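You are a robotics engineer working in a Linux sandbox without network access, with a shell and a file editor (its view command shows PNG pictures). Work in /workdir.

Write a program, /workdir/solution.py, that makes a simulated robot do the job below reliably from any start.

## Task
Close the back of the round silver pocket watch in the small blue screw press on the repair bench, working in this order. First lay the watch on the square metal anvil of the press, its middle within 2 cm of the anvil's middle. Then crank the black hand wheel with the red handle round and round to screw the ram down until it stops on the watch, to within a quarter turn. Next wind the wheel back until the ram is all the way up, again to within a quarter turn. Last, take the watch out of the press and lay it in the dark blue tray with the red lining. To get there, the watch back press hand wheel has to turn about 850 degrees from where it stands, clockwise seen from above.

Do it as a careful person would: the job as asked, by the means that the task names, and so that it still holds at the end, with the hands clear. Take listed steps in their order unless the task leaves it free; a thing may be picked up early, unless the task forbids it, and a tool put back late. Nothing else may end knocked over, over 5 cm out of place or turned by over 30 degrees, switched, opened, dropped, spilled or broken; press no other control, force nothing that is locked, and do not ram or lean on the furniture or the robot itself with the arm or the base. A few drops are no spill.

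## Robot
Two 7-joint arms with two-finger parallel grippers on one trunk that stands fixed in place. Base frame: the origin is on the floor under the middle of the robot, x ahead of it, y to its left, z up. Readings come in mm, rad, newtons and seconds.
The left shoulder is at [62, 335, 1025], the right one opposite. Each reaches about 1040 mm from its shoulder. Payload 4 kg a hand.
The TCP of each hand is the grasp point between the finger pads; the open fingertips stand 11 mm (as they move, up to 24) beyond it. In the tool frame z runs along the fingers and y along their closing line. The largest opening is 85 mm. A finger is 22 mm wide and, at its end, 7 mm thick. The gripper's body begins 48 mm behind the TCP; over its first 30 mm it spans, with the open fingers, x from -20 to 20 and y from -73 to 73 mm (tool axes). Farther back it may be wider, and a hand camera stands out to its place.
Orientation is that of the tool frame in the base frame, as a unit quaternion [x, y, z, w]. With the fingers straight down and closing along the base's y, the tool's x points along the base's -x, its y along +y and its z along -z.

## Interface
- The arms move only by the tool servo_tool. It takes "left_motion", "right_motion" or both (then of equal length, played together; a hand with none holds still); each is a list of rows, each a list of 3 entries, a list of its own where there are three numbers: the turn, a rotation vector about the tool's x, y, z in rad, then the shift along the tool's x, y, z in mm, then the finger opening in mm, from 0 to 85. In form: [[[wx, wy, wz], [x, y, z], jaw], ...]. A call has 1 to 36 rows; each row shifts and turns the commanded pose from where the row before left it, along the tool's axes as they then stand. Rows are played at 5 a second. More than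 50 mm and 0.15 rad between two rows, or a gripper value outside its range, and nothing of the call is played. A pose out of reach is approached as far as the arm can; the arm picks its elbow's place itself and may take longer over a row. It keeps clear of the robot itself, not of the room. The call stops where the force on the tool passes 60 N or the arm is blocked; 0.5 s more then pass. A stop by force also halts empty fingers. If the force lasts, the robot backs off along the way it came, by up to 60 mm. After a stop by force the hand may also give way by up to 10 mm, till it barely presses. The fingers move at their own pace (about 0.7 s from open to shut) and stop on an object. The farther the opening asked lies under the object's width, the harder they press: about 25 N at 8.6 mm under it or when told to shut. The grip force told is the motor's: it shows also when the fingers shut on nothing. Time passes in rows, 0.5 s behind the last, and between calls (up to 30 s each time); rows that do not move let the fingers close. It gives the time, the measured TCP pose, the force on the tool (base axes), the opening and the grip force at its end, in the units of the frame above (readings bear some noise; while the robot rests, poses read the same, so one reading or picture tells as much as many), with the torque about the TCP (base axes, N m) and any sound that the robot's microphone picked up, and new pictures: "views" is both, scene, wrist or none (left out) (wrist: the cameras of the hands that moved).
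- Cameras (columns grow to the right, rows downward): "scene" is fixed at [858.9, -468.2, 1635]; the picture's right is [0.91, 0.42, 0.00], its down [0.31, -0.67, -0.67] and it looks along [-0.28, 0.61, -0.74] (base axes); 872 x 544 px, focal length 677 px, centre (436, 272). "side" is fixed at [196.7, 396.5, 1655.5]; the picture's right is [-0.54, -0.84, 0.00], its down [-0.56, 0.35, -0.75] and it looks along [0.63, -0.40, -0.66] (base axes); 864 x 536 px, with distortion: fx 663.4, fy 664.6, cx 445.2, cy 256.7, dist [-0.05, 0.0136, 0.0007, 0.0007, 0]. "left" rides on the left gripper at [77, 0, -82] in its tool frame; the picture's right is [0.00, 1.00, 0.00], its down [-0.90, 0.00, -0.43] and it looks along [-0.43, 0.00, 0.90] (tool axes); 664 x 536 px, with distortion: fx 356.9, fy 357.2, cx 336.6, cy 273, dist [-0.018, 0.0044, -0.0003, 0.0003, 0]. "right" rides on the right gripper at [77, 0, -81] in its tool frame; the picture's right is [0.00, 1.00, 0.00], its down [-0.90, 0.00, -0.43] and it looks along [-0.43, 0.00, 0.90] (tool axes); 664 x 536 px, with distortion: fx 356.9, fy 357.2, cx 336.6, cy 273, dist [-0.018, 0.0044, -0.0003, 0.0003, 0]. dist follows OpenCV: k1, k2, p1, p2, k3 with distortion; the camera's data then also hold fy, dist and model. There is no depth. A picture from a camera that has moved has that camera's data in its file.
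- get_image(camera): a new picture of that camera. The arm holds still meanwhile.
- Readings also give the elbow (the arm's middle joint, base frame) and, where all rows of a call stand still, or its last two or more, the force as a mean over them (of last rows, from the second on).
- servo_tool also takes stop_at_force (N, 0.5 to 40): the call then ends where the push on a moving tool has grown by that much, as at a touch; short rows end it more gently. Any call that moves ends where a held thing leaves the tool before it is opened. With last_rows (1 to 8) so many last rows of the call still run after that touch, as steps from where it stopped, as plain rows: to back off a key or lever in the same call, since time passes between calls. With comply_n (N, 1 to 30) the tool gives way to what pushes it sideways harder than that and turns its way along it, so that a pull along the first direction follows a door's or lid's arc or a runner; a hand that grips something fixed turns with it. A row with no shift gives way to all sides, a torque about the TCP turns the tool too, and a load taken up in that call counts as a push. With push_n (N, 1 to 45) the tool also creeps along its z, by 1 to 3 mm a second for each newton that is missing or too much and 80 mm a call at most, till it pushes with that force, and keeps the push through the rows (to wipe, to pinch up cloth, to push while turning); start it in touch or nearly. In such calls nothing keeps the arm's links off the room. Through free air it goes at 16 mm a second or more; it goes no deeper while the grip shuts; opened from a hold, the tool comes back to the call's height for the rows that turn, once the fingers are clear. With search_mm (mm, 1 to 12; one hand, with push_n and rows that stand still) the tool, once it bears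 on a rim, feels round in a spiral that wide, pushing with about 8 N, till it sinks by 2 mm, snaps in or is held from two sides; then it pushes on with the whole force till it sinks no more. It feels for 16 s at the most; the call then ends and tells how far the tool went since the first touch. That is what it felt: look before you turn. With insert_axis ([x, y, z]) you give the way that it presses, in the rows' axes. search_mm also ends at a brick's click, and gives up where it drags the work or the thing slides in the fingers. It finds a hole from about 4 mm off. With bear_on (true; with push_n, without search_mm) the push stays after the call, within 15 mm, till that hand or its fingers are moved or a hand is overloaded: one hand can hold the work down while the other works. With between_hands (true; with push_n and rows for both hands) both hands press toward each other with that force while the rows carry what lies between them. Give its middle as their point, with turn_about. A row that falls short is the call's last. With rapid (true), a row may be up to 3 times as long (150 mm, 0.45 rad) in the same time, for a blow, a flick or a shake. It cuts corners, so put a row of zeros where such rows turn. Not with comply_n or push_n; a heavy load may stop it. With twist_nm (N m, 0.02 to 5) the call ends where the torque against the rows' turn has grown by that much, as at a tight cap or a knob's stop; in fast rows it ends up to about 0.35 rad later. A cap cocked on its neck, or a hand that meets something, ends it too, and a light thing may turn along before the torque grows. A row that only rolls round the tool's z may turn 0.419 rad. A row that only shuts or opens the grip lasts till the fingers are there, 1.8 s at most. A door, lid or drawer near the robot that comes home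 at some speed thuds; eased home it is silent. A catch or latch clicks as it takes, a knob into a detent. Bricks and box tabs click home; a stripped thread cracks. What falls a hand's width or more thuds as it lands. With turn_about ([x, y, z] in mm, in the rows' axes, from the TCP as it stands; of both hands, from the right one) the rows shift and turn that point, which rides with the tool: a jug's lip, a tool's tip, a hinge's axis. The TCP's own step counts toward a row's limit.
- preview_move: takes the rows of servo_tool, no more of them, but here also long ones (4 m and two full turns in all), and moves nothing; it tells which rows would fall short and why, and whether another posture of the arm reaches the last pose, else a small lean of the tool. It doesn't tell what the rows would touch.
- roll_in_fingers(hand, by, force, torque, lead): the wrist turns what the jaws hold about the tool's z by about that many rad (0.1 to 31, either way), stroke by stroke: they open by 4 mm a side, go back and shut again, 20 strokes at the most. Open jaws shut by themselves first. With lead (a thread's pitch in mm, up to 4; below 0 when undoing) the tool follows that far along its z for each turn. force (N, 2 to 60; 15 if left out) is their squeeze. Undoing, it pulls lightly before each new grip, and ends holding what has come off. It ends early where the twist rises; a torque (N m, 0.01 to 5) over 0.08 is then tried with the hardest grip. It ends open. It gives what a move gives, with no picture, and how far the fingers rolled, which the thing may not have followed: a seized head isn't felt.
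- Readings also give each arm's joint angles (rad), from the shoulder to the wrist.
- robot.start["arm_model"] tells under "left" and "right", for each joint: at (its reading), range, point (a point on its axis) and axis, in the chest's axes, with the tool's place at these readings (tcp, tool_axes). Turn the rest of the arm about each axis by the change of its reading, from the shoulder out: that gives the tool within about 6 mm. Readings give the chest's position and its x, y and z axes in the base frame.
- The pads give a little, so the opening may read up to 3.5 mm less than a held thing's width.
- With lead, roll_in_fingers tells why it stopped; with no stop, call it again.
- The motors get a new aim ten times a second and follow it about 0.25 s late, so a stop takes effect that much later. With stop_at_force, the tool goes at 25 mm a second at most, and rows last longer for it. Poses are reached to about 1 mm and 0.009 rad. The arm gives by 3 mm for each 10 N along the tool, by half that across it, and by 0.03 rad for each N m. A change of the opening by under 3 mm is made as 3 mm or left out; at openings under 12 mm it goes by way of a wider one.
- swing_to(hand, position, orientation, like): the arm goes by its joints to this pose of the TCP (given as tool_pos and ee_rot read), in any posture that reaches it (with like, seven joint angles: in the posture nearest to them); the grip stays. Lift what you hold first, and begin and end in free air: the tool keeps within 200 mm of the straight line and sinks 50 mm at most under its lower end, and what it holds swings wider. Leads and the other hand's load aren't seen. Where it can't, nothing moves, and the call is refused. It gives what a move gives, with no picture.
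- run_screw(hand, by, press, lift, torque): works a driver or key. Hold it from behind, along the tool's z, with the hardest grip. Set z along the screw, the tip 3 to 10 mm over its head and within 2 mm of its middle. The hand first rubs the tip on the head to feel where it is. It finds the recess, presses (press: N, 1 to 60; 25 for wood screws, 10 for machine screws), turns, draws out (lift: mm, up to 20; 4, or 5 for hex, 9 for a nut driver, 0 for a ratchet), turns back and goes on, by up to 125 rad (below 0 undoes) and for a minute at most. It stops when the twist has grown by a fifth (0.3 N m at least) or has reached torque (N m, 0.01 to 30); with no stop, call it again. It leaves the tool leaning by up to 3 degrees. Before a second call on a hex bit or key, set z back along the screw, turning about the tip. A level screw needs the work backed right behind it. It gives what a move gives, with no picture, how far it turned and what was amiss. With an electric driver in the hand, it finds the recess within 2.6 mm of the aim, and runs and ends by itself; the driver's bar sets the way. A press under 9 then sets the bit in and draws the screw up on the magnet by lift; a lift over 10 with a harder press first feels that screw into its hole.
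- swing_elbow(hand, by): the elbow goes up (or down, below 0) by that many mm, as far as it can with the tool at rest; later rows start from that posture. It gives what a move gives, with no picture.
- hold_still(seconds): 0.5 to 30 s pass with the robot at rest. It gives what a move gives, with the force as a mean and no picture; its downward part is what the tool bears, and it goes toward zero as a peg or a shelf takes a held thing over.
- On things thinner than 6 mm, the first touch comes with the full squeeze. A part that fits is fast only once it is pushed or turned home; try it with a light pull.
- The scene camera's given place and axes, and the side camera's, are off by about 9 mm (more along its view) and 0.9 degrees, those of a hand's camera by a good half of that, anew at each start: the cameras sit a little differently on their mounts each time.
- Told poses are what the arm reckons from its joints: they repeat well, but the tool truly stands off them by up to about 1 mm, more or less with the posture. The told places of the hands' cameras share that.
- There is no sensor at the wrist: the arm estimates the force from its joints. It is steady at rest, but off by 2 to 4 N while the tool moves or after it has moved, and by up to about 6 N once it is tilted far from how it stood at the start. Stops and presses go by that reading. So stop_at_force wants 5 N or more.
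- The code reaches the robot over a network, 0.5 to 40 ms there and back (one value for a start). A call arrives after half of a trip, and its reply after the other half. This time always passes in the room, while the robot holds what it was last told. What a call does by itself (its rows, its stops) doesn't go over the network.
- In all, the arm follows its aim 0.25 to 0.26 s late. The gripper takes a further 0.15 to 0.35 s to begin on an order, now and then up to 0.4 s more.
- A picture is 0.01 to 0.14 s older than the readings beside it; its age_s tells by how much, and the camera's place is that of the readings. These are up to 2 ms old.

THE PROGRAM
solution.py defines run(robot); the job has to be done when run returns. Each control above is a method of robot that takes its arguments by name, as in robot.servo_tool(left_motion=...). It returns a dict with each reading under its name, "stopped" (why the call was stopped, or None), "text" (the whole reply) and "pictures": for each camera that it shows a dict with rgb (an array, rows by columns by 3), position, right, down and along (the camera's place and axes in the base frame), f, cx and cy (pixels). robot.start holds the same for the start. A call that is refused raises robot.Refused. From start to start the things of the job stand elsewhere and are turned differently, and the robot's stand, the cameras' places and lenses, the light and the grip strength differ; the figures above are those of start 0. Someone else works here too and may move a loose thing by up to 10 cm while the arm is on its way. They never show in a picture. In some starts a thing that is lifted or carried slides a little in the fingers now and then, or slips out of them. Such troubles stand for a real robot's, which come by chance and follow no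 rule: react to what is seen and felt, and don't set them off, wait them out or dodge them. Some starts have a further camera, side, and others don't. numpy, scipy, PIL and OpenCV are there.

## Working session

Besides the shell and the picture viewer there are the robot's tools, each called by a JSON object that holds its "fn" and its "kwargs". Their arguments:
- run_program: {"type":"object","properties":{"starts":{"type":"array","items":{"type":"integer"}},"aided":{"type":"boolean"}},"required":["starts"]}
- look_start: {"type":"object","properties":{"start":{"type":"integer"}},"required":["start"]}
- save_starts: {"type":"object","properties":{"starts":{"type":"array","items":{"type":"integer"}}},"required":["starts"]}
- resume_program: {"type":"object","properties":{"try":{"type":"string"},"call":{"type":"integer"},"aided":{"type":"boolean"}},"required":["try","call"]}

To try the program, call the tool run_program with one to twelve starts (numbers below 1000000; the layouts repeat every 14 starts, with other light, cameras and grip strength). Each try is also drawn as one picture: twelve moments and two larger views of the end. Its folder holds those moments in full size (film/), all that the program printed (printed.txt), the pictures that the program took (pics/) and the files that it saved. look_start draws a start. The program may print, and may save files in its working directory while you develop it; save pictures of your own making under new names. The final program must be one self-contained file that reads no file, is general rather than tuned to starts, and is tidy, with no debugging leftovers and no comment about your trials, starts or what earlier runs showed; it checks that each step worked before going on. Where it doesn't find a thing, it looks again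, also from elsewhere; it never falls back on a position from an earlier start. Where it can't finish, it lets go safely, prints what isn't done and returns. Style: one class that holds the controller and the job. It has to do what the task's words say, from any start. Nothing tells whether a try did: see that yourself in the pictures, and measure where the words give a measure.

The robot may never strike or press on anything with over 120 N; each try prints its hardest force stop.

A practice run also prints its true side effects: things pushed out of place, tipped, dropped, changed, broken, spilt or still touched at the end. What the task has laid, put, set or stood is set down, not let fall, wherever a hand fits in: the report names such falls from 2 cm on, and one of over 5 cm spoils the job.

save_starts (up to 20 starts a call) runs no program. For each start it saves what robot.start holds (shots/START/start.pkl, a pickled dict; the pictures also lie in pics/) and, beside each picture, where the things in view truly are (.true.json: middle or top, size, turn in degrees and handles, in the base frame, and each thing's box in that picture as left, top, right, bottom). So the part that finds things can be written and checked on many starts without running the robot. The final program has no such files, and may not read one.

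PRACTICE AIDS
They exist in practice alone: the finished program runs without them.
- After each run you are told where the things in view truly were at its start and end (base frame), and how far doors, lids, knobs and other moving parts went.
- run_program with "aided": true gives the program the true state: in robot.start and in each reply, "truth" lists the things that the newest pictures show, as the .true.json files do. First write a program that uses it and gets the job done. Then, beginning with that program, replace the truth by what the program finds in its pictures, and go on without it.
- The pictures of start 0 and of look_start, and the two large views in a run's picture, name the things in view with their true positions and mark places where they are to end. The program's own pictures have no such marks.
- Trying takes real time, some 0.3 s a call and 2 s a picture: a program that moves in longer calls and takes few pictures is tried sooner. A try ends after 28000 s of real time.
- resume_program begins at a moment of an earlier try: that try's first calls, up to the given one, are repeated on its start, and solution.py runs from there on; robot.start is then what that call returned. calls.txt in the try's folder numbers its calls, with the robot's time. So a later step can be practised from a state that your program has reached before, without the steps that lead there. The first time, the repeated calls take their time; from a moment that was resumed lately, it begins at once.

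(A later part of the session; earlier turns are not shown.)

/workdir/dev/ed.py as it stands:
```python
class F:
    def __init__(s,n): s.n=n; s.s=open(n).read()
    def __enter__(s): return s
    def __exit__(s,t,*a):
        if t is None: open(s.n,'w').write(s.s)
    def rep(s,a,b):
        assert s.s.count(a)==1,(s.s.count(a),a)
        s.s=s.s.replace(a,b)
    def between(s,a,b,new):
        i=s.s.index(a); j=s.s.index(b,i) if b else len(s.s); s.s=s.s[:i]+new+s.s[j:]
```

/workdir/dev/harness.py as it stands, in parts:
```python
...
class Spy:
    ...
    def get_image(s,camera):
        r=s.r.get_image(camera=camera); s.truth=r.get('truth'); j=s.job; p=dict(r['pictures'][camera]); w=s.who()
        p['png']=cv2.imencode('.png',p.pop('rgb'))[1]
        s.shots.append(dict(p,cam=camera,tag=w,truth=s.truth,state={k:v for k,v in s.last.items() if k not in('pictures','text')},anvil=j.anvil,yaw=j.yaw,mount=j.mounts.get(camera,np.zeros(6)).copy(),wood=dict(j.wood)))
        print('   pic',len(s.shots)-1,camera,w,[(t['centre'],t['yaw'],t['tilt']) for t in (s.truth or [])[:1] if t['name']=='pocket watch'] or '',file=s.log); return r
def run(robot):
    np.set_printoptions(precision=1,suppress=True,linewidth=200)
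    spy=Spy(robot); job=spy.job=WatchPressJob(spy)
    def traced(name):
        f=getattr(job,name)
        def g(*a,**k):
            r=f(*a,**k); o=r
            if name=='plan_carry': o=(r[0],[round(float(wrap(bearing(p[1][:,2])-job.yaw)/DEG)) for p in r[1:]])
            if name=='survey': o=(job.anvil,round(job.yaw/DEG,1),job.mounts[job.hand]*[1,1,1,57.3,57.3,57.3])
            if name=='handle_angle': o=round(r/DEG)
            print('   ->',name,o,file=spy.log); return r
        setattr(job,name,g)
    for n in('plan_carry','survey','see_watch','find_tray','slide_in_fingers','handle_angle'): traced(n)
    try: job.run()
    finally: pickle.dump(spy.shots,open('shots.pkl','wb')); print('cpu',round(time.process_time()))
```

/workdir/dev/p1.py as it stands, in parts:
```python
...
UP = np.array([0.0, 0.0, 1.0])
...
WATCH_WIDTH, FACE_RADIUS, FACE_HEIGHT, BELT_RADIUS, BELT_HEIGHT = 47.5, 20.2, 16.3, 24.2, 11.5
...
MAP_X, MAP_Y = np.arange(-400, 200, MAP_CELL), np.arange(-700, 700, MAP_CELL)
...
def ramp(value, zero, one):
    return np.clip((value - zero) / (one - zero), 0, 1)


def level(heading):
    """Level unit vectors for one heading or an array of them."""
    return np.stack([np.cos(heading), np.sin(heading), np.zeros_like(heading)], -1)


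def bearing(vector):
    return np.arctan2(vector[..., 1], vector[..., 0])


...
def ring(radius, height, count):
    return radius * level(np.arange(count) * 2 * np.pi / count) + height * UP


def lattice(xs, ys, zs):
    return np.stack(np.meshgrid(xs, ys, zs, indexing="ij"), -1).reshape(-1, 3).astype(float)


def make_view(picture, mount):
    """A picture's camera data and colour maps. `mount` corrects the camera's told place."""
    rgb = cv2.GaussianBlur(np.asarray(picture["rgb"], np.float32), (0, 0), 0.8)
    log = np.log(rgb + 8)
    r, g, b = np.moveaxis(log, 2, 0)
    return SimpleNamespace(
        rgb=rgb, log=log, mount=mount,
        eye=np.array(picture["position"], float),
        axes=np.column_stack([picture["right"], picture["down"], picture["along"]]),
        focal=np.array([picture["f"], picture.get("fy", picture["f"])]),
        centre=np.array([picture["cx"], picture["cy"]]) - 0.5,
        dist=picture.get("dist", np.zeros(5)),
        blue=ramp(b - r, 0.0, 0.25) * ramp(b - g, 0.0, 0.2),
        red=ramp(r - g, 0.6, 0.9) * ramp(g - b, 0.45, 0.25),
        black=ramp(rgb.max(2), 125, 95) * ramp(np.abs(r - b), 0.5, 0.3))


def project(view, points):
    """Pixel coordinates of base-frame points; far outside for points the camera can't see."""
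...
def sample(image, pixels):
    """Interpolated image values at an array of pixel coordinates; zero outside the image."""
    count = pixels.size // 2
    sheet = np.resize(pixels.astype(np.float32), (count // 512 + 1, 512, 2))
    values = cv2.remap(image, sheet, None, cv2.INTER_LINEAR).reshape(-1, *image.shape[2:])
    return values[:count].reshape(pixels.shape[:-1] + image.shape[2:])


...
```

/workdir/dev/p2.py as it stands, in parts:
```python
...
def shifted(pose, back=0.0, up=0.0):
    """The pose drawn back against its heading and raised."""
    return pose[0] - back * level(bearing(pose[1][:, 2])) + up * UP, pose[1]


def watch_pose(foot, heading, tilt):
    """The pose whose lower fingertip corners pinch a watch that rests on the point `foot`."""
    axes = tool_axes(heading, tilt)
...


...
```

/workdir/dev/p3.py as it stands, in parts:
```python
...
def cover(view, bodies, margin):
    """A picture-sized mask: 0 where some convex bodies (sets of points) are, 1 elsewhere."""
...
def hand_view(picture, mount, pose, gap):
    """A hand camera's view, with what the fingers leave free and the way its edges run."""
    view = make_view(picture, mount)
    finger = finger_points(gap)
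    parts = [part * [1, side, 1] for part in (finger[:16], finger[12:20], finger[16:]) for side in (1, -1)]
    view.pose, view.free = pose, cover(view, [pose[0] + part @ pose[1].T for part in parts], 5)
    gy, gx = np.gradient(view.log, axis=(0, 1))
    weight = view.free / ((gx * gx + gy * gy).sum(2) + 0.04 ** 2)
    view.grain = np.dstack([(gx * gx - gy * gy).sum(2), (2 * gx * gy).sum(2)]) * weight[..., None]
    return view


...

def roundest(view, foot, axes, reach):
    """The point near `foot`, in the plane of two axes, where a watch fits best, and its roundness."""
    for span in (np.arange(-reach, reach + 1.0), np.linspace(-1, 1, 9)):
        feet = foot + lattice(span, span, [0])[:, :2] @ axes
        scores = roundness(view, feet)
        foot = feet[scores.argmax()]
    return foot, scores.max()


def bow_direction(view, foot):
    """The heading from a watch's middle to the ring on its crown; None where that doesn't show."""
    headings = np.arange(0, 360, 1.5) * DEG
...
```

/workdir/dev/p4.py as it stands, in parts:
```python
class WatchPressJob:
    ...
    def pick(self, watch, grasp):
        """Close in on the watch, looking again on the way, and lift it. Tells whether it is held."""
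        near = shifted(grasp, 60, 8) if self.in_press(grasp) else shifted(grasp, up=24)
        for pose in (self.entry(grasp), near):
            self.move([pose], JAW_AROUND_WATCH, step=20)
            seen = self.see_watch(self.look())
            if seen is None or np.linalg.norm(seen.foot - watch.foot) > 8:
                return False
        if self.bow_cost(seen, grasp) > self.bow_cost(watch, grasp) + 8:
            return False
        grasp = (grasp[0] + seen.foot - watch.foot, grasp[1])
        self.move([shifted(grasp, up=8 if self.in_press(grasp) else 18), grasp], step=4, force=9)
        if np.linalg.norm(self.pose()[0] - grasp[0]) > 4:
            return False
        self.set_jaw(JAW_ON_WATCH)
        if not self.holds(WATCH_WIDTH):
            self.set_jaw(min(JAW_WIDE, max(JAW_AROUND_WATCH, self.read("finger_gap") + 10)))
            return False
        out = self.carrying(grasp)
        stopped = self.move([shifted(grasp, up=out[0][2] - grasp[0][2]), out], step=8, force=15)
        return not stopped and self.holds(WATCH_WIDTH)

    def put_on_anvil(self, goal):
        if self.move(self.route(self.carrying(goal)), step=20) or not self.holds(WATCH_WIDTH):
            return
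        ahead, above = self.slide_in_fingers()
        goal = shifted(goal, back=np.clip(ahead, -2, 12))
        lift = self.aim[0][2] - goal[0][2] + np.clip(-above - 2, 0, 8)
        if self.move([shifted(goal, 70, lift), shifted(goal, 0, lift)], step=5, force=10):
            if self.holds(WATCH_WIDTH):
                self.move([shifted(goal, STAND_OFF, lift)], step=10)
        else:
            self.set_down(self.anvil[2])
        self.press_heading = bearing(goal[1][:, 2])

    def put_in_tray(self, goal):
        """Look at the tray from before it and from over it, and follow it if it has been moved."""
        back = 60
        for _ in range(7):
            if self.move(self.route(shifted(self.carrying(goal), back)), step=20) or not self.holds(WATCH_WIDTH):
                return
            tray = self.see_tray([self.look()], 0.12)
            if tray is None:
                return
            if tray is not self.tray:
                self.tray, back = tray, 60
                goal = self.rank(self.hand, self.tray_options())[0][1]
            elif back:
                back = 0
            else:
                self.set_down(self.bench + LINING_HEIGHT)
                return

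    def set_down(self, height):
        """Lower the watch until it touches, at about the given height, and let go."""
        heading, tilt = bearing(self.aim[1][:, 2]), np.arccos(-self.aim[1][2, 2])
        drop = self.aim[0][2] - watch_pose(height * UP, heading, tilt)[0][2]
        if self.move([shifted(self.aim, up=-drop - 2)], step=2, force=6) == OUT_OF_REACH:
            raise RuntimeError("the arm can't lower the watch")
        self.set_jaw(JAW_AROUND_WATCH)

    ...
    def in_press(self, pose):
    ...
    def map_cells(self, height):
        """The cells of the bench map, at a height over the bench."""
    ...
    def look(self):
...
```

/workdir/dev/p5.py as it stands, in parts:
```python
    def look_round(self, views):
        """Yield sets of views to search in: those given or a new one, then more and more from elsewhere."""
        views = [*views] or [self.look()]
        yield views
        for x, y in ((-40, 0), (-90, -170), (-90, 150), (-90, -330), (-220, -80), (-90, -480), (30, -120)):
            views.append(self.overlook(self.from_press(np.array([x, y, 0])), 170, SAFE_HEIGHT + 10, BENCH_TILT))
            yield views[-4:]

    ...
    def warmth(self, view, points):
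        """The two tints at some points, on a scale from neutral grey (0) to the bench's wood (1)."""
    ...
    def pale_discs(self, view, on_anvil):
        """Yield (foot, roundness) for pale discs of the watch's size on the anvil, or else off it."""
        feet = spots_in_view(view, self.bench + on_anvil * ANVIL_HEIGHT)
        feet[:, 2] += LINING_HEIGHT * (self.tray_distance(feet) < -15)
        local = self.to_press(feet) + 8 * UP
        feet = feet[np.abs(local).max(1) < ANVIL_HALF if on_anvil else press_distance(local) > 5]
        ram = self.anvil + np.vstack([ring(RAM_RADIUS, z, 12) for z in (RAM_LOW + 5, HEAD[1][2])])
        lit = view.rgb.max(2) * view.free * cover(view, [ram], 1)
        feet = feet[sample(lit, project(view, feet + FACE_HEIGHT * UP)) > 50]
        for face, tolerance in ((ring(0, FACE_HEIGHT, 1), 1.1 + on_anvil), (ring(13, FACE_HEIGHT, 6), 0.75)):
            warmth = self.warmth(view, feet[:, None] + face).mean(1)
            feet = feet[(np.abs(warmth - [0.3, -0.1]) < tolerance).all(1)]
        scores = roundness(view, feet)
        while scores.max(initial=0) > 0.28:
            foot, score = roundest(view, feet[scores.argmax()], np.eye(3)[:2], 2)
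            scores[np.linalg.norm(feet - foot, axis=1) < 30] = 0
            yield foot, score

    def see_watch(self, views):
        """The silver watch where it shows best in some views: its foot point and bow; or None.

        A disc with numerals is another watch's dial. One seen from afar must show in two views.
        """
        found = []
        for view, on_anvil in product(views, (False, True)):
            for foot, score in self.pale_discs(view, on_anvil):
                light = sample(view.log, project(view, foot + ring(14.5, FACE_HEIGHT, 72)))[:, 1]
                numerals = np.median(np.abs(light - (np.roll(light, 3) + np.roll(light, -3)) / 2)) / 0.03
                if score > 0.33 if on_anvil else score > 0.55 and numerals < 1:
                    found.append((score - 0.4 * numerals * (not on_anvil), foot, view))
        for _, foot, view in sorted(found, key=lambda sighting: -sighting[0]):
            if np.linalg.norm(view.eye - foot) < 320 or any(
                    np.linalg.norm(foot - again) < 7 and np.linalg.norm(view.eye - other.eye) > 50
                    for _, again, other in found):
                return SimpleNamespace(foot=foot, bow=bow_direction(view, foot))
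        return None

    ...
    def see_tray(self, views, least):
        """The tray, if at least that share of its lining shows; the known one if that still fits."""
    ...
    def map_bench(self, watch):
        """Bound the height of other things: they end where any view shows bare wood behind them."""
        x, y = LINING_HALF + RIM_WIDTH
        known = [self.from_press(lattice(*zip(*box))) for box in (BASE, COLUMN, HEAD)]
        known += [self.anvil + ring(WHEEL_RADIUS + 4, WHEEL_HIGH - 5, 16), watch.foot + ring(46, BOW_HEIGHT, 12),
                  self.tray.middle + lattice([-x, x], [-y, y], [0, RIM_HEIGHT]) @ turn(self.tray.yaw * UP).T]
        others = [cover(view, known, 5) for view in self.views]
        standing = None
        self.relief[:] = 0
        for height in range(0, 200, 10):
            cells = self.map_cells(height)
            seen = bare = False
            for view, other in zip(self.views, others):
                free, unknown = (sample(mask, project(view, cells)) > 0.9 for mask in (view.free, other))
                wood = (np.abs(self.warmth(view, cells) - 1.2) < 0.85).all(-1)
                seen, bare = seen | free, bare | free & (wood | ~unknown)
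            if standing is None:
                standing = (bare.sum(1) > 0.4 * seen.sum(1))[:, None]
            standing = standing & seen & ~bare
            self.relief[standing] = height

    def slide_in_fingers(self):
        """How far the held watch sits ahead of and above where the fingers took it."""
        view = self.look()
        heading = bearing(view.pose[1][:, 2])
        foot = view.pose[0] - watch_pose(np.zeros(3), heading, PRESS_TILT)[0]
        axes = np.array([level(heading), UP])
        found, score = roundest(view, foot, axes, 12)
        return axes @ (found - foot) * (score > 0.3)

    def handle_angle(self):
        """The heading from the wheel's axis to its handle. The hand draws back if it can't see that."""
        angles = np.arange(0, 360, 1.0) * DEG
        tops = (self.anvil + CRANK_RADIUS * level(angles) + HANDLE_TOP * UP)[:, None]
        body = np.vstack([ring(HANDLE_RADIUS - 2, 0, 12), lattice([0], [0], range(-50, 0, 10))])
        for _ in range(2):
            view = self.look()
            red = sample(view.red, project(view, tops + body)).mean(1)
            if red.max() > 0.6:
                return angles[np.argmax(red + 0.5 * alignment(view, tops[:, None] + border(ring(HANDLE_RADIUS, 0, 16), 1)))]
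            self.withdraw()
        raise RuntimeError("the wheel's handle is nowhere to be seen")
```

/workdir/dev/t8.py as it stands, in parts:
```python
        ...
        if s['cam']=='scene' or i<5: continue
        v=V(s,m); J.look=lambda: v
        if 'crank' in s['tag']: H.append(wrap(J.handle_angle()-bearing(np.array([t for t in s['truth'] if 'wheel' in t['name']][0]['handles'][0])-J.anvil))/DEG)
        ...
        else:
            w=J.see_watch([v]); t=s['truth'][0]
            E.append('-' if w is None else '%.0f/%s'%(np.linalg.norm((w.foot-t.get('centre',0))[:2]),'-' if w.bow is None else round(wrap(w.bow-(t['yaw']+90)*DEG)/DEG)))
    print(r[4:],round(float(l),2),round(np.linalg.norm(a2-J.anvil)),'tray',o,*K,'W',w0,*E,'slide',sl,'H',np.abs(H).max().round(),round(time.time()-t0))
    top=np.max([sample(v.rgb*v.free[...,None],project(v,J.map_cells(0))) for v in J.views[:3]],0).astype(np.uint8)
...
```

View /workdir/dev/a.png

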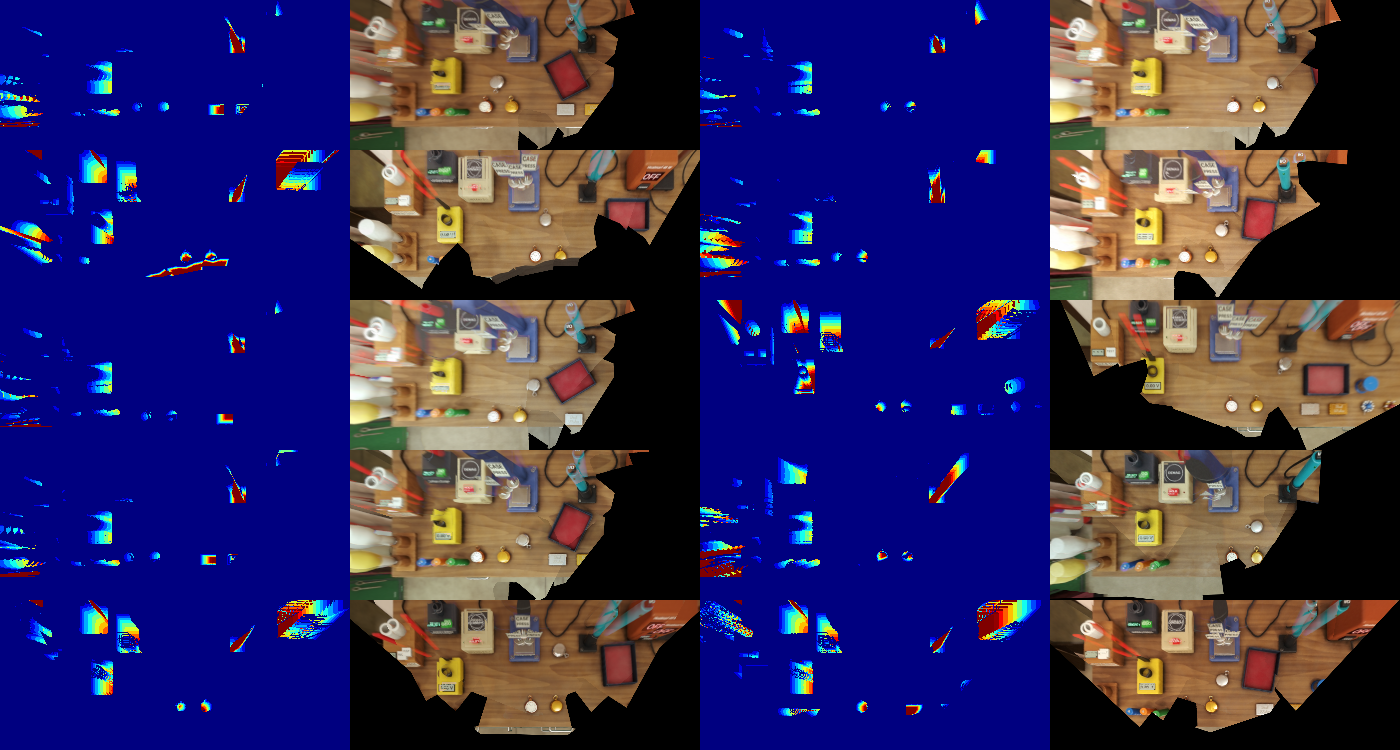

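```bash
cd /workdir/dev && python - <<'E'
from ed import F
with F('p1.py') as f: f.rep("red=ramp(r - g, 0.6, 0.9) * ramp(g - b, 0.45, 0.25)","red=ramp(r - g, 0.35, 0.5) * ramp(r - 3 * g + 2 * b, 0.05, 0.25)")
with F('p3.py') as f:
    f.rep('''    view.pose, view.free =''','''    parts.append(lattice([-38, 38], [-40, 40], [-75, -66]))
    view.pose, view.free =''')
with F('p5.py') as f:
    f.rep("bow=bow_direction(view, foot))","bow=None if self.in_press((foot, None)) else bow_direction(view, foot))")
    f.rep('''            seen = bare = False
''','''            seen, bare = 0, False
''')
    f.rep("seen | free, bare |","seen + free, bare |")
    f.rep("0.4 * seen.sum(1))","0.4 * (seen > 0).sum(1))"); f.rep("standing & seen & ~bare","standing & (seen > (height > 10)) & ~bare")
    f.between("    def slide_in_fingers","    def handle_angle",'''    def held_foot(self):
        """Where the foot of the held watch is, unless it has slid."""
        position, axes = self.aim
        return position - watch_pose(np.zeros(3), bearing(axes[:, 2]), np.arccos(-axes[2, 2]))[0]

    def slide_in_fingers(self):
        """How far the held watch has slid toward the fingertips."""
        foot, score = roundest(self.look(), self.held_foot(), 14)
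        return (foot - self.held_foot()) @ level(bearing(self.aim[1][:, 2])) * (score > 0.25)

''')
    f.rep("feet[scores.argmax()], np.eye(3)[:2], 2)","feet[scores.argmax()], 2)")
    f.rep('''        views = [*views] or [self.look()]
''','''        views = views or [self.look()]
''')
with F('p3.py') as f:
    f.rep("def roundest(view, foot, axes, reach):","def roundest(view, foot, reach):")
    f.rep("The point near `foot`, in the plane of two axes, where","The point near `foot`, and level with it, where")
    f.rep("lattice(span, span, [0])[:, :2] @ axes","lattice(span, span, [0])")
with F('p4.py') as f:
    f.rep("seen = self.see_watch(self.look())","seen = self.see_watch([self.look()])")
    f.rep('''        ahead, above = self.slide_in_fingers()
        goal = shifted(goal, back=np.clip(ahead, -2, 12))
        lift = self.aim[0][2] - goal[0][2] + np.clip(-above - 2, 0, 8)
''','''        goal = shifted(goal, back=np.clip(self.slide_in_fingers(), -2, 12))
        lift = self.aim[0][2] - goal[0][2]
''')
    f.rep('''            tray = self.see_tray([self.look()], 0.12)
''','''            view = self.look()
            view.free *= cover(view, [self.held_foot() + ring(BELT_RADIUS, BELT_HEIGHT, 16)], 8)
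            tray = self.see_tray([view], 0.06)
''')
    f.rep('''        heading, tilt = bearing(self.aim[1][:, 2]), np.arccos(-self.aim[1][2, 2])
        drop = self.aim[0][2] - watch_pose(height * UP, heading, tilt)[0][2]
''','''        drop = self.held_foot()[2] - height
''')
with F('harness.py') as f:
    f.rep("wood=dict(j.wood)","pal=dict(j.palettes),tray=j.tray")
    f.rep("'see_watch','find_tray'","'see_watch','see_tray'")
with F('t8.py') as f:
    f.rep("J.look=lambda: v","J.look=lambda: v; J.aim=v.pose\n        if 'put_in' in s['tag']: v.free*=cover(v,[J.held_foot()+ring(BELT_RADIUS,BELT_HEIGHT,16)],8)")
    f.rep("            w=J.see_watch([v]);","            continue; w=J.see_watch([v]);")
    f.rep("round(time.time()-t0))","round(time.time()-t0),'ghost',J.relief[(MAP_X<-200)][:,(MAP_Y>-450)&(MAP_Y<170)].max())")
E
OMP_NUM_THREADS=1 python t8.py; cat p1.py p2.py p3.py p4.py p5.py harness.py > ../solution.py; cat p1.py p2.py > lib.py; cat t1.py | head -20
```

```text
start11 0.74 1 tray [ 2. -0.] - = = W 1.0 slide -1.440278382307422 H 1.0 5 ghost 90.0
start13 0.77 1 tray None - = = W 1.0 slide -0.42276274723607593 H 4.0 5 ghost 80.0
start15 0.73 1 tray [ 2. -2.] - = = W 1.0 slide -2.4836691883968576 H 2.0 4 ghost 70.0
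start2 0.75 1 tray [-0.  2.] - = = W 1.0 slide -0.6122691861672531 H 3.0 5 ghost 40.0
start3 0.78 5 tray [-1. -2.] - = = W 1.0 slide -1.8200213126781928 H 2.0 5 ghost 50.0
start5 0.72 1 tray [-2. -0.] - = = W 2.0 slide -1.8394529213954167 H 4.0 5 ghost 100.0
start9 0.75 1 tray [-0. -4.] - = = W 1.0 slide -1.4197184479939358 H 2.0 5 ghost 130.0
start12 0.86 0 tray None - = = W 1.0 slide -2.3535879399572672 H 2.0 5 ghost 50.0
start4 0.72 2 tray [-2. -2.] - = = W 0.0 slide 0.30068058326299196 H 2.0 5 ghost 90.0
start58 0.74 1 tray [-0.  0.] - = = W 1.0 slide -2.2437709809728803 H 3.0 5 ghost 100.0
start8 0.74 0 tray [ 1. -1.] - = = W 0.0 slide -0.88352805962197 H 3.0 5 ghost 40.0
from p1 import *
from st import T
import pickle,time
E=[]
for s in range(0,60):
    d=pickle.load(open(f'../shots/{s}/start.pkl','rb')); A,y,*_=T(s); t=time.time()
    V={k:make_view(p,np.zeros(6)) for k,p in d['pictures'].items()}
    for ex in('side',''):
        m,yaw,sc=search_press([V[k] for k in V if k!=ex]); E.append([*(m-A),yaw/DEG-y,sc])
        if np.linalg.norm(m-A)>45 or abs(yaw/DEG-y)>10 or sc<.55: print(s,ex,(m-A).round().astype(int),round(yaw/DEG-y),round(sc,2))
E=np.array(E); print(E[::2].mean(0).round(1),E[::2].std(0).round(2),E[1::2].std(0).round(2))
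```

```bash
cd /workdir/dev && python - <<'E'
from ed import F
with F('p5.py') as f:
    f.rep('''        """Bound the height of other things: they end where any view shows bare wood behind them."""
''','''        """Bound the height of other things: they end where any view shows bare wood behind them.

        A thing whose outline falls on the same cells from all views is flat.
        """
''')
    f.between("        standing = None\n","    def held_foot",'''
        def votes(height):
            cells, covered, bare = self.map_cells(height), 0, 0
            for view, other in zip(self.views, others):
                free, unknown = (sample(mask, project(view, cells)) > 0.9 for mask in (view.free, other))
                thing = unknown & (np.abs(self.warmth(view, cells) - 1.2) > 0.85).any(-1)
                covered, bare = covered + (free & thing), bare + (free & ~thing)
            return covered, bare

        covered, bare = votes(10)
        on_bench = bare.sum(1, keepdims=True) > 0.6 * covered.sum(1, keepdims=True)
        agreed, doubted = (np.float32(on_bench & (covered > 0) & test) for test in (bare == 0, bare > 0))
        self.relief = 15 * agreed
        standing = agreed * cv2.blur(doubted - 0.7 * agreed, (25, 25)) > 0
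        for height in range(20, 200, 15):
            covered, bare = votes(height)
            standing &= (covered > 1) & (bare == 0)
            self.relief[standing] = height

''')
with F('t8.py') as f: f.rep("(MAP_Y<170)].max())","(MAP_Y<170)].max(),'pen',J.relief[abs(MAP_X-20)<50][:,abs(MAP_Y+245)<40].max(),'tester',J.relief[abs(MAP_X+120)<50][:,abs(MAP_Y-280)<40].max())")
E
export OMP_NUM_THREADS=1; python t1.py > f1.txt 2>&1 & python t8.py | sed 's/.*ghost/ghost/' | tr '\n' ';'; wait; tail -12 f1.txt; cat p1.py p2.py p3.py p4.py p5.py harness.py > ../solution.py
```

```text
ghost 185.0 pen 125.0 tester 35.0;ghost 15.0 pen 140.0 tester 35.0;ghost 15.0 pen 185.0 tester 15.0;ghost 15.0 pen 15.0 tester 35.0;ghost 15.0 pen 20.0 tester 35.0;ghost 15.0 pen 185.0 tester 15.0;ghost 15.0 pen 15.0 tester 35.0;ghost 15.0 pen 15.0 tester 35.0;ghost 15.0 pen 185.0 tester 15.0;ghost 15.0 pen 140.0 tester 15.0;ghost 15.0 pen 155.0 tester 35.0;3  [ 83  46 -88] 1 0.77
7  [ 33  32 -39] -1 0.78
20 side [-29  63 -67] -8 0.77
35 side [ 39  41 -15] -4 0.71
39 side [ 19  47 -65] 2 0.76
46 side [ 21  63 -46] -6 0.7
46  [ 15  54 -41] -9 0.67
48 side [ 31  45 -19] 1 0.77
55 side [-15 -23  59] -4 0.73
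57  [ 19  63 -54] -25 0.7
58 side [ 39  20 -27] 2 0.71
[ 3.   5.3 -5.  -0.   0.8] [14.48 18.39 19.84  2.96  0.04] [14.39 16.03 18.31  4.35  0.04]
```

{"fn": "run_program", "kwargs": {"starts": [100,101,102,103], "aided": true}}

```text
start 100: the program ran to its end; ended at 217 s after 114 calls; force stops 0; side effects: none; picture: runs/010_start100/film.png
truly, at the start (base frame, mm): pocket watch middle [609.0, 591.0, 849.0], turned -118.0 degrees; watch press anvil top [735.0, 590.0, 870.0], turned -86.0 degrees; watch back press hand wheel middle [741.0, 591.0, 1033.0], turned to 180.0 degrees (shut 0.0, open 1300.0); finished repairs tray top [658.0, 445.0, 846.0], turned 175.0 degrees; pendant middle [541.0, 17.0, 849.0], turned 154.0 degrees; gift plaque middle [506.0, 416.0, 846.0], turned -86.0 degrees; pendant middle [547.0, -73.0, 849.0], turned 94.0 degrees; gift plaque middle [513.0, 306.0, 846.0], turned -86.0 degrees; solder reel middle [609.0, 212.0, 855.0], turned 94.0 degrees; pocket watch middle [503.0, 626.0, 849.0], turned -81.0 degrees; locket middle [543.0, -163.0, 849.0], turned 74.0 degrees; engraving pen switch middle [771.0, 346.0, 1012.0], slid to -0.0 (shut 0.0, open 2.0); finished repairs tray middle [658.0, 445.0, 852.0], turned 175.0 degrees; engraving pen middle [771.0, 344.0, 930.0], turned -86.0 degrees; soldering iron lead middle [806.0, 9.0, 914.0]; watch back press ram middle [735.0, 590.0, 938.0], slid to 5.0 (shut 0.0, open 36.0)
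truly, at the end (base frame, mm): pocket watch middle [658.0, 445.0, 853.0], turned -109.0 degrees; watch press anvil top [735.0, 590.0, 870.0], turned -86.0 degrees; watch back press hand wheel middle [730.0, 590.0, 1033.0], turned to 0.2 degrees (shut 0.0, open 1300.0); finished repairs tray top [658.0, 445.0, 846.0], turned 175.0 degrees; watch back press ram middle [735.0, 590.0, 943.0], slid to 0.0 (shut 0.0, open 36.0); engraving pen switch middle [771.0, 346.0, 1012.0], slid to -0.0 (shut 0.0, open 2.0); pocket watch middle [503.0, 626.0, 849.0], turned -81.0 degrees; gift plaque middle [506.0, 416.0, 846.0], turned -86.0 degrees; watch box middle [902.0, 503.0, 1307.0], turned -86.0 degrees; rinsing bowl middle [569.0, -272.0, 867.0], turned 94.0 degrees; watch box middle [894.0, 609.0, 1307.0], turned -88.0 degrees; watch box lid middle [902.0, 503.0, 1333.0], turned to -0.0 degrees (shut 0.0, open 105.0); tongs middle [523.0, -491.0, 857.0], turned 99.0 degrees; finished repairs tray middle [658.0, 445.0, 852.0], turned 175.0 degrees; watch box lid middle [894.0, 609.0, 1333.0], turned to -0.0 degrees (shut 0.0, open 105.0); engraving pen middle [771.0, 344.0, 930.0], turned -86.0 degrees
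truly, parts that move: watch back press hand wheel turns from 0 (shut) to 1300 (open) degrees: 180 at the start, 0 to 1055.1 on the way, 0.2 at the end; engraving pen switch slides from 0 (shut) to 2 (open) mm: -0 at the start, -0 to -0 on the way, -0 at the end; watch back press ram slides from 0 (shut) to 36 (open) mm: 5 at the start, 0 to 29.3 on the way, 0 at the end; watch box lid turns from 0 (shut) to 105 (open) degrees: -0 at the start, -0 to -0 on the way, -0 at the end; watch box lid turns from 0 (shut) to 105 (open) degrees: -0 at the start, -0 to -0 on the way, -0 at the end; watch box lid turns from 0 (shut) to 105 (open) degrees: -0 at the start, -0 to -0 on the way, -0 at the end; watch box lid turns from 0 (shut) to 105 (open) degrees: -0 at the start, -0 to -0 on the way, -0 at the end; cell tester probe arm turns from -2 (shut) to 95 (open) degrees: 95 at the start, 95 to 95 on the way, 95 at the end
Done: lay the watch on the anvil
The ram stopped after 875 degrees clockwise.
Done: screw the ram down onto the watch
The ram reached its top after 1053 degrees back.
Done: wind the ram all the way up
Done: lay the watch in the tray
cpu 12

start 101: the program ran to its end; ended at 270 s after 148 calls; force stops 0; side effects: none; picture: runs/010_start101/film.png
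truly, at the start (base frame, mm): pocket watch middle [791.0, -67.0, 855.0], turned 50.0 degrees; watch press anvil top [922.0, -141.0, 877.0], turned -136.0 degrees; watch back press hand wheel middle [925.0, -145.0, 1039.0], turned to 180.0 degrees (shut 0.0, open 1300.0); finished repairs tray top [696.0, -182.0, 853.0], turned 76.0 degrees; pendant middle [360.0, -368.0, 856.0], turned 104.0 degrees; solder reel middle [497.0, -294.0, 861.0], turned 44.0 degrees; pendant middle [296.0, -430.0, 856.0], turned 44.0 degrees; gift plaque middle [506.0, -159.0, 853.0], turned -136.0 degrees; locket middle [224.0, -486.0, 856.0], turned 24.0 degrees; gift plaque middle [585.0, -82.0, 853.0], turned -136.0 degrees; soldering iron middle [594.0, -586.0, 971.0], turned 44.0 degrees; engraving pen switch middle [759.0, -327.0, 1019.0], slid to -0.0 (shut 0.0, open 2.0); soldering iron lead middle [527.0, -574.0, 921.0]; soldering station switch middle [619.0, -475.0, 876.0], slid to -0.0 (shut 0.0, open 2.0)
truly, at the end (base frame, mm): pocket watch middle [697.0, -183.0, 859.0], turned 40.0 degrees; watch press anvil top [922.0, -141.0, 877.0], turned -136.0 degrees; watch back press hand wheel middle [918.0, -137.0, 1039.0], turned to 0.0 degrees (shut 0.0, open 1300.0); finished repairs tray top [696.0, -182.0, 853.0], turned 76.0 degrees; engraving pen switch middle [759.0, -327.0, 1019.0], slid to -0.0 (shut 0.0, open 2.0); engraving pen middle [758.0, -329.0, 937.0], turned -136.0 degrees; solder reel middle [497.0, -294.0, 861.0], turned 44.0 degrees; gift plaque middle [506.0, -159.0, 853.0], turned -136.0 degrees; gift plaque middle [585.0, -82.0, 853.0], turned -136.0 degrees; finished repairs tray middle [696.0, -182.0, 859.0], turned 76.0 degrees; watch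 box middle [888.0, -407.0, 1314.0], turned -133.0 degrees; watch box lid middle [888.0, -407.0, 1339.0], turned to -0.0 degrees (shut 0.0, open 105.0); soldering iron middle [594.0, -586.0, 971.0], turned 44.0 degrees; soldering station switch middle [619.0, -475.0, 876.0], slid to -0.0 (shut 0.0, open 2.0); pendant middle [360.0, -368.0, 856.0], turned 104.0 degrees; watch box middle [964.0, -325.0, 1314.0], turned -135.0 degrees
truly, parts that move: watch back press hand wheel turns from 0 (shut) to 1300 (open) degrees: 180 at the start, -0 to 1053.9 on the way, 0 at the end; engraving pen switch slides from 0 (shut) to 2 (open) mm: -0 at the start, -0 to -0 on the way, -0 at the end; soldering station switch slides from 0 (shut) to 2 (open) mm: -0 at the start, -0 to -0 on the way, -0 at the end; watch box lid turns from 0 (shut) to 105 (open) degrees: -0 at the start, -0 to -0 on the way, -0 at the end; watch box lid turns from 0 (shut) to 105 (open) degrees: -0 at the start, -0 to -0 on the way, -0 at the end; watch box lid turns from 0 (shut) to 105 (open) degrees: -0 at the start, -0 to -0 on the way, -0 at the end; watch back press ram slides from 0 (shut) to 36 (open) mm: 5 at the start, 0 to 29.3 on the way, 0 at the end; demagnetiser key slides from 0 (shut) to 2 (open) mm: -0 at the start, -0 to -0 on the way, -0 at the end
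Done: lay the watch on the anvil
The ram stopped after 875 degrees clockwise.
Done: screw the ram down onto the watch
The ram reached its top after 1055 degrees back.
Done: wind the ram all the way up
Done: lay the watch in the tray
cpu 13

start 102: the program ran to its end; ended at 231 s after 127 calls; force stops 0; side effects: none; picture: runs/010_start102/film.png
truly, at the start (base frame, mm): pocket watch middle [811.0, 123.0, 852.0], turned 139.0 degrees; watch press anvil top [834.0, 256.0, 874.0], turned -96.0 degrees; watch back press hand wheel middle [840.0, 255.0, 1036.0], turned to 180.0 degrees (shut 0.0, open 1300.0); finished repairs tray top [729.0, -101.0, 850.0], turned -2.0 degrees; gift plaque middle [561.0, -53.0, 850.0], turned -96.0 degrees; gift plaque middle [550.0, -162.0, 850.0], turned -96.0 degrees; pendant middle [548.0, -277.0, 853.0], turned 144.0 degrees; pocket watch middle [593.0, 155.0, 852.0], turned -91.0 degrees
truly, at the end (base frame, mm): pocket watch middle [724.0, -104.0, 856.0], turned 90.0 degrees; watch press anvil top [834.0, 256.0, 874.0], turned -96.0 degrees; watch back press hand wheel middle [829.0, 257.0, 1036.0], turned to 0.1 degrees (shut 0.0, open 1300.0); finished repairs tray top [729.0, -101.0, 850.0], turned -2.0 degrees; pocket watch middle [603.0, 255.0, 852.0], turned -91.0 degrees; pendant middle [539.0, -367.0, 853.0], turned 84.0 degrees; pendant middle [548.0, -277.0, 853.0], turned 144.0 degrees; locket middle [520.0, -455.0, 853.0], turned 64.0 degrees; watch back press ram middle [834.0, 256.0, 946.0], slid to 0.0 (shut 0.0, open 36.0); pocket watch middle [593.0, 155.0, 852.0], turned -91.0 degrees; torch cell middle [609.0, 510.0, 871.0], turned -96.0 degrees; gift plaque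 middle [550.0, -162.0, 850.0], turned -96.0 degrees; cell tester probe arm middle [808.0, 540.0, 977.0], turned to 95.0 degrees (shut -2.0, open 95.0); solder reel middle [629.0, -271.0, 858.0], turned 84.0 degrees; rinsing bowl middle [528.0, -567.0, 871.0], turned 84.0 degrees; watch box middle [994.0, 248.0, 1311.0], turned -97.0 degrees
truly, parts that move: watch back press hand wheel turns from 0 (shut) to 1300 (open) degrees: 180 at the start, 0 to 1055 on the way, 0.1 at the end; engraving pen switch slides from 0 (shut) to 2 (open) mm: -0 at the start, -0 to -0 on the way, -0 at the end; watch back press ram slides from 0 (shut) to 36 (open) mm: 5 at the start, 0 to 29.3 on the way, 0 at the end; cell tester probe arm turns from -2 (shut) to 95 (open) degrees: 95 at the start, 95 to 95 on the way, 95 at the end; watch box lid turns from 0 (shut) to 105 (open) degrees: -0 at the start, -0 to -0 on the way, -0 at the end; demagnetiser key slides from 0 (shut) to 2 (open) mm: -0 at the start, -0 to -0 on the way, -0 at the end; watch box lid turns from 0 (shut) to 105 (open) degrees: -0 at the start, -0 to -0 on the way, -0 at the end; watch box lid turns from 0 (shut) to 105 (open) degrees: -0 at the start, -0 to -0 on the way, -0 at the end
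Done: lay the watch on the anvil
The ram stopped after 876 degrees clockwise.
Done: screw the ram down onto the watch
The ram reached its top after 1052 degrees back.
Done: wind the ram all the way up
Done: lay the watch in the tray
cpu 12

start 103: the program ran to its end; ended at 211 s after 117 calls; force stops 0; side effects: none; picture: runs/010_start103/film.png
truly, at the start (base frame, mm): pocket watch middle [780.0, -143.0, 854.0], turned 59.0 degrees; watch press anvil top [833.0, 96.0, 876.0], turned -88.0 degrees; watch back press hand wheel middle [839.0, 96.0, 1038.0], turned to 180.0 degrees (shut 0.0, open 1300.0); finished repairs tray top [723.0, -302.0, 852.0], turned 92.0 degrees; gift plaque middle [608.0, -250.0, 852.0], turned -88.0 degrees; gift plaque middle [613.0, -360.0, 852.0], turned -88.0 degrees; pocket watch middle [605.0, 60.0, 854.0], turned -83.0 degrees; torch cell middle [573.0, 315.0, 873.0], turned -88.0 degrees; torch cell middle [571.0, 365.0, 873.0], turned -88.0 degrees; pocket watch middle [609.0, -40.0, 854.0], turned -83.0 degrees
truly, at the end (base frame, mm): pocket watch middle [722.0, -306.0, 858.0], turned 39.0 degrees; watch press anvil top [833.0, 96.0, 876.0], turned -88.0 degrees; watch back press hand wheel middle [828.0, 96.0, 1038.0], turned to 0.2 degrees (shut 0.0, open 1300.0); finished repairs tray top [724.0, -301.0, 852.0], turned 92.0 degrees; torch cell middle [573.0, 315.0, 873.0], turned -88.0 degrees; pocket watch middle [605.0, 60.0, 854.0], turned -83.0 degrees; cell tester probe arm middle [766.0, 373.0, 979.0], turned to 95.0 degrees (shut -2.0, open 95.0); torch cell middle [571.0, 365.0, 873.0], turned -88.0 degrees; watch back press ram middle [833.0, 96.0, 949.0], slid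 to 0.0 (shut 0.0, open 36.0); torch cell middle [569.0, 415.0, 873.0], turned -88.0 degrees; gift plaque middle [613.0, -360.0, 852.0], turned -88.0 degrees; pocket watch middle [609.0, -40.0, 854.0], turned -83.0 degrees; gift plaque middle [608.0, -250.0, 852.0], turned -88.0 degrees; cell tester middle [706.0, 371.0, 887.0], turned -88.0 degrees; demagnetiser key middle [831.0, 266.0, 892.0], slid to -0.0 (shut 0.0, open 2.0)
truly, parts that move: watch back press hand wheel turns from 0 (shut) to 1300 (open) degrees: 180 at the start, -0 to 1055.1 on the way, 0.2 at the end; cell tester probe arm turns from -2 (shut) to 95 (open) degrees: 95 at the start, 95 to 95 on the way, 95 at the end; watch back press ram slides from 0 (shut) to 36 (open) mm: 5 at the start, 0 to 29.3 on the way, 0 at the end; demagnetiser key slides from 0 (shut) to 2 (open) mm: -0 at the start, -0 to -0 on the way, -0 at the end; watch box lid turns from 0 (shut) to 105 (open) degrees: -0 at the start, -0 to -0 on the way, -0 at the end; watch box lid turns from 0 (shut) to 105 (open) degrees: -0 at the start, -0 to -0 on the way, -0 at the end; bulb tester key slides from 0 (shut) to 2 (open) mm: -0 at the start, -0 to -0 on the way, -0 at the end; engraving pen switch slides from 0 (shut) to 2 (open) mm: -0 at the start, -0 to -0 on the way, -0 at the end
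Done: lay the watch on the anvil
The ram stopped after 874 degrees clockwise.
Done: screw the ram down onto the watch
The ram reached its top after 1053 degrees back.
Done: wind the ram all the way up
Done: lay the watch in the tray
cpu 12
```

```bash
cd /workdir/runs && sh_() { sed -E 's/ q \[[^]]*\] ez [0-9]+//; s/(un)?load_press\///; s/carry\///; s/namespace//; s/array//g; s/bow=(-?[0-9]\.[0-9]{2})[0-9]*/bow=\1/' | cut -c1-150; }; grep -v "crank\|handle_angle\|survey/" 010_start101/log.txt | grep -v "SWING\|rise" | grep "\->\|STOP\|pic " | sh_ | head -40; echo; grep "put_in_tray\|see_tray" 010_start103/log.txt | sh_; tail -9 010_start103/log.txt | sh_ | head -3
```

```text
   -> survey (([ 922.1, -142.5,  876. ]), np.float64(-45.9), ([  2.5,  -3.4, -13.8,   0.2,   0.5,  -0.2]))
   -> see_tray (middle=([ 695.1, -184.3,  852. ]), yaw=np.float64(1.2940110544115189))
   -> see_watch (foot=([789.6, -67.6, 848. ]), bow=np.float64(2.5132741228718345))
   -> plan_carry ('right', [35, 30])
   pic 4 right pick [([791.0, -67.0, 855.0], 50.0, 0)]
   -> see_watch (foot=([790.8, -67.8, 848. ]), bow=np.float64(2.4347343065320897))
   pic 5 right pick [([791.0, -67.0, 855.0], 50.0, 0)]
   -> see_watch (foot=([791.5, -68.3, 848. ]), bow=np.float64(2.4347343065320897))
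   pic 6 right put_on_anvil/slide_in_fingers [([817.0, -112.0, 894.0], 45.0, 8)]
   -> slide_in_fingers -2.9185966114609734
64.4 put_on_anvil/set_down  r [914, -140, 902] F [-1, 2, 0] g 47.6 42.8 STOP stopped in row 7 (right hand): the force on the tool changed by as much a
   pic 7 right find_watch/look_round [([921.0, -142.0, 883.0], 44.0, 0)]
   -> see_watch (foot=([ 920.7, -142.1,  876. ]), bow=None)
   pic 36 right find_watch/look_round [([921.0, -142.0, 883.0], 44.0, 0)]
   -> see_watch (foot=([ 920.7, -142.3,  876. ]), bow=None)
   -> plan_carry ('right', [30, 30])
   pic 37 right pick [([921.0, -142.0, 883.0], 44.0, 0)]
   -> see_watch (foot=([ 921.2, -142.3,  876. ]), bow=None)
   pic 38 right pick [([921.0, -142.0, 883.0], 44.0, 0)]
   -> see_watch (foot=([ 921.8, -142.3,  876. ]), bow=None)
   pic 39 right put_in_tray [([638.0, -168.0, 893.0], 42.0, 8)]
   -> see_tray (middle=([ 695.1, -184.3,  852. ]), yaw=np.float64(1.2940110544115189))
   pic 40 right put_in_tray [([696.0, -184.0, 893.0], 41.0, 8)]
   -> see_tray (middle=([ 695.1, -184.3,  852. ]), yaw=np.float64(1.2940110544115189))
248.8 put_in_tray/set_down  r [687, -181, 878] F [0, 0, 1] g 47.6 42.8 STOP stopped in row 18 (right hand): the force on the tool changed by as much a
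   pic 41 right find_watch/look_round [([697.0, -183.0, 859.0], 40.0, 0)]
   -> see_watch (foot=([ 696.9, -184. ,  852. ]), bow=np.float64(2.251474735072685))
   pic 42 right find_tray/look_round [([697.0, -183.0, 859.0], 40.0, 0)]
   -> see_tray None
   pic 43 right find_tray/look_round/overlook [([697.0, -183.0, 859.0], 40.0, 0)]
   -> see_tray (middle=([ 695.1, -184.3,  852. ]), yaw=np.float64(1.2940110544115189))

   -> see_tray (middle=([ 721. , -305.2,  852.1]), yaw=np.float64(1.5751964639771387))
195.9 put_in_tray  l [666, -263, 908] F [0, 0, -2] g 46.8 25.8 
   pic 36 left put_in_tray [([672.0, -268.0, 892.0], 39.0, 8)]
   -> see_tray (middle=([ 721. , -305.2,  852.1]), yaw=np.float64(1.5751964639771387))
197.6 put_in_tray  l [715, -301, 909] F [0, 0, 0] g 46.8 26.1 
   pic 37 left put_in_tray [([722.0, -306.0, 893.0], 39.0, 8)]
   -> see_tray (middle=([ 721. , -305.2,  852.1]), yaw=np.float64(1.5751964639771387))
201.9 put_in_tray/set_down  l [715, -302, 877] F [0, -1, 2] g 46.8 25.8 
203.4 put_in_tray/set_down/set_jaw  l [716, -302, 875] F [0, -1, 0] g 62.0 0.1 
   -> see_tray (middle=([ 721. , -305.2,  852.1]), yaw=np.float64(1.5751964639771387))
201.9 put_in_tray/set_down  l [715, -302, 877] F [0, -1, 2] g 46.8 25.8 
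203.4 put_in_tray/set_down/set_jaw  l [716, -302, 875] F [0, -1, 0] g 62.0 0.1 
205.5 withdraw  l [715, -301, 985] F [1, -1, 1] g 62.0 0.1 
```

```bash
cd /workdir/runs && cat > ../dev/sh_ <<'E'
#!/bin/bash
sed -E 's/ q \[[^]]*\] ez [0-9]+//; s/(un)?load_press\///; s/carry\///; s/namespace//; s/array//g; s/np.float64\((-?[0-9]+\.[0-9]{1,2})[0-9]*\)/\1/g; s/stopped in row ([0-9]+) \([a-z]+ hand\): /r\1 /; s/the force on the tool changed by.*/touch/; s/ +/ /g' | cut -c1-${1:-150}
E
chmod +x ../dev/sh_; grep "crank\|handle_angle" 010_start101/log.txt | grep -v " pic \|SWING" | ../dev/sh_ | sed -E 's/(screw_down|wind_up)\/crank//' | awk '{printf "%s%s", $0, (/handle_angle/?"\n":" |")}' | sed 's/-> handle_angle/=>/' | tail -n +2 | sed -E 's/[0-9.]+ \/grip_handle[^|]*\|/G/g' | cut -c1-110
```

```text
GGGG92.2  r [923, -182, 1072] F [6, 2, -3] g 17.5 18.7  | => 273
96.6  r [871, -131, 1074] F [-7, -7, -1] g 17.5 20.0  | => 163
101.7  r [953, -112, 1074] F [-8, 0, 0] g 17.1 19.2  | => 47
106.5  r [933, -179, 1075] F [4, 2, -4] g 16.8 19.7  | => 289
110.8  r [869, -147, 1075] F [-4, -10, -1] g 17.5 22.5  | => 185
115.9  r [938, -103, 1076] F [-3, 0, 0] g 17.1 21.2  | => 72
119.2  r [969, -139, 1076] F [-1, -7, -3] g 17.1 21.4 STOP r13 touch | => 7
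GGG126.7  r [968, -134, 1074] F [2, -2, -2] g 17.1 17.8 STOP r4 touch | => 13
GGG132.8  r [964, -156, 1074] F [7, 6, 0] g 17.1 21.1  | => 338
138.1  r [880, -166, 1074] F [6, 1, -1] g 17.5 20.6  | => 216
141.2  r [875, -128, 1074] F [-1, 1, 0] g 17.5 20.1 STOP r12 touch | => 159
GGG146.9  r [872, -128, 1073] F [1, -1, -1] g 17.5 17.8 STOP r3 touch | => 159
 => 159
GGG153.2  r [866, -146, 1074] F [-2, 6, -1] g 17.8 18.6  | => 185
157.7  r [944, -175, 1074] F [-6, 0, -2] g 17.5 20.3  | => 304
162.4  r [944, -109, 1074] F [10, -1, -2] g 17.1 19.5  | => 54
167.0  r [866, -134, 1074] F [3, 5, 0] g 17.1 21.0  | => 167
169.2  r [866, -149, 1074] F [-1, -4, -1] g 17.8 20.5 STOP r8 touch | => 188
GGG176.3  r [878, -164, 1073] F [-11, 0, -1] g 17.5 22.1  | => 211
181.6  r [963, -162, 1073] F [0, -7, 0] g 17.1 22.0  | => 327
185.8  r [924, -101, 1073] F [7, -2, -1] g 17.1 21.0  | => 89
190.3  r [870, -146, 1073] F [-3, 8, 0] g 17.5 22.6  | => 183
GGGG201.3  r [877, -164, 1074] F [-7, 3, 0] g 17.5 22.3  | => 210
206.5  r [960, -163, 1074] F [-5, -3, -1] g 17.1 21.8  | => 326
210.8  r [926, -102, 1074] F [7, -2, 0] g 17.1 19.3  | => 80
213.8  r [884, -114, 1074] F [4, 1, -2] g 17.5 21.3 STOP r10 touch | => 132
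GGG218.7  r [884, -114, 1073] F [2, 0, -1] g 17.5 17.1 STOP r2 touch | => 134
```

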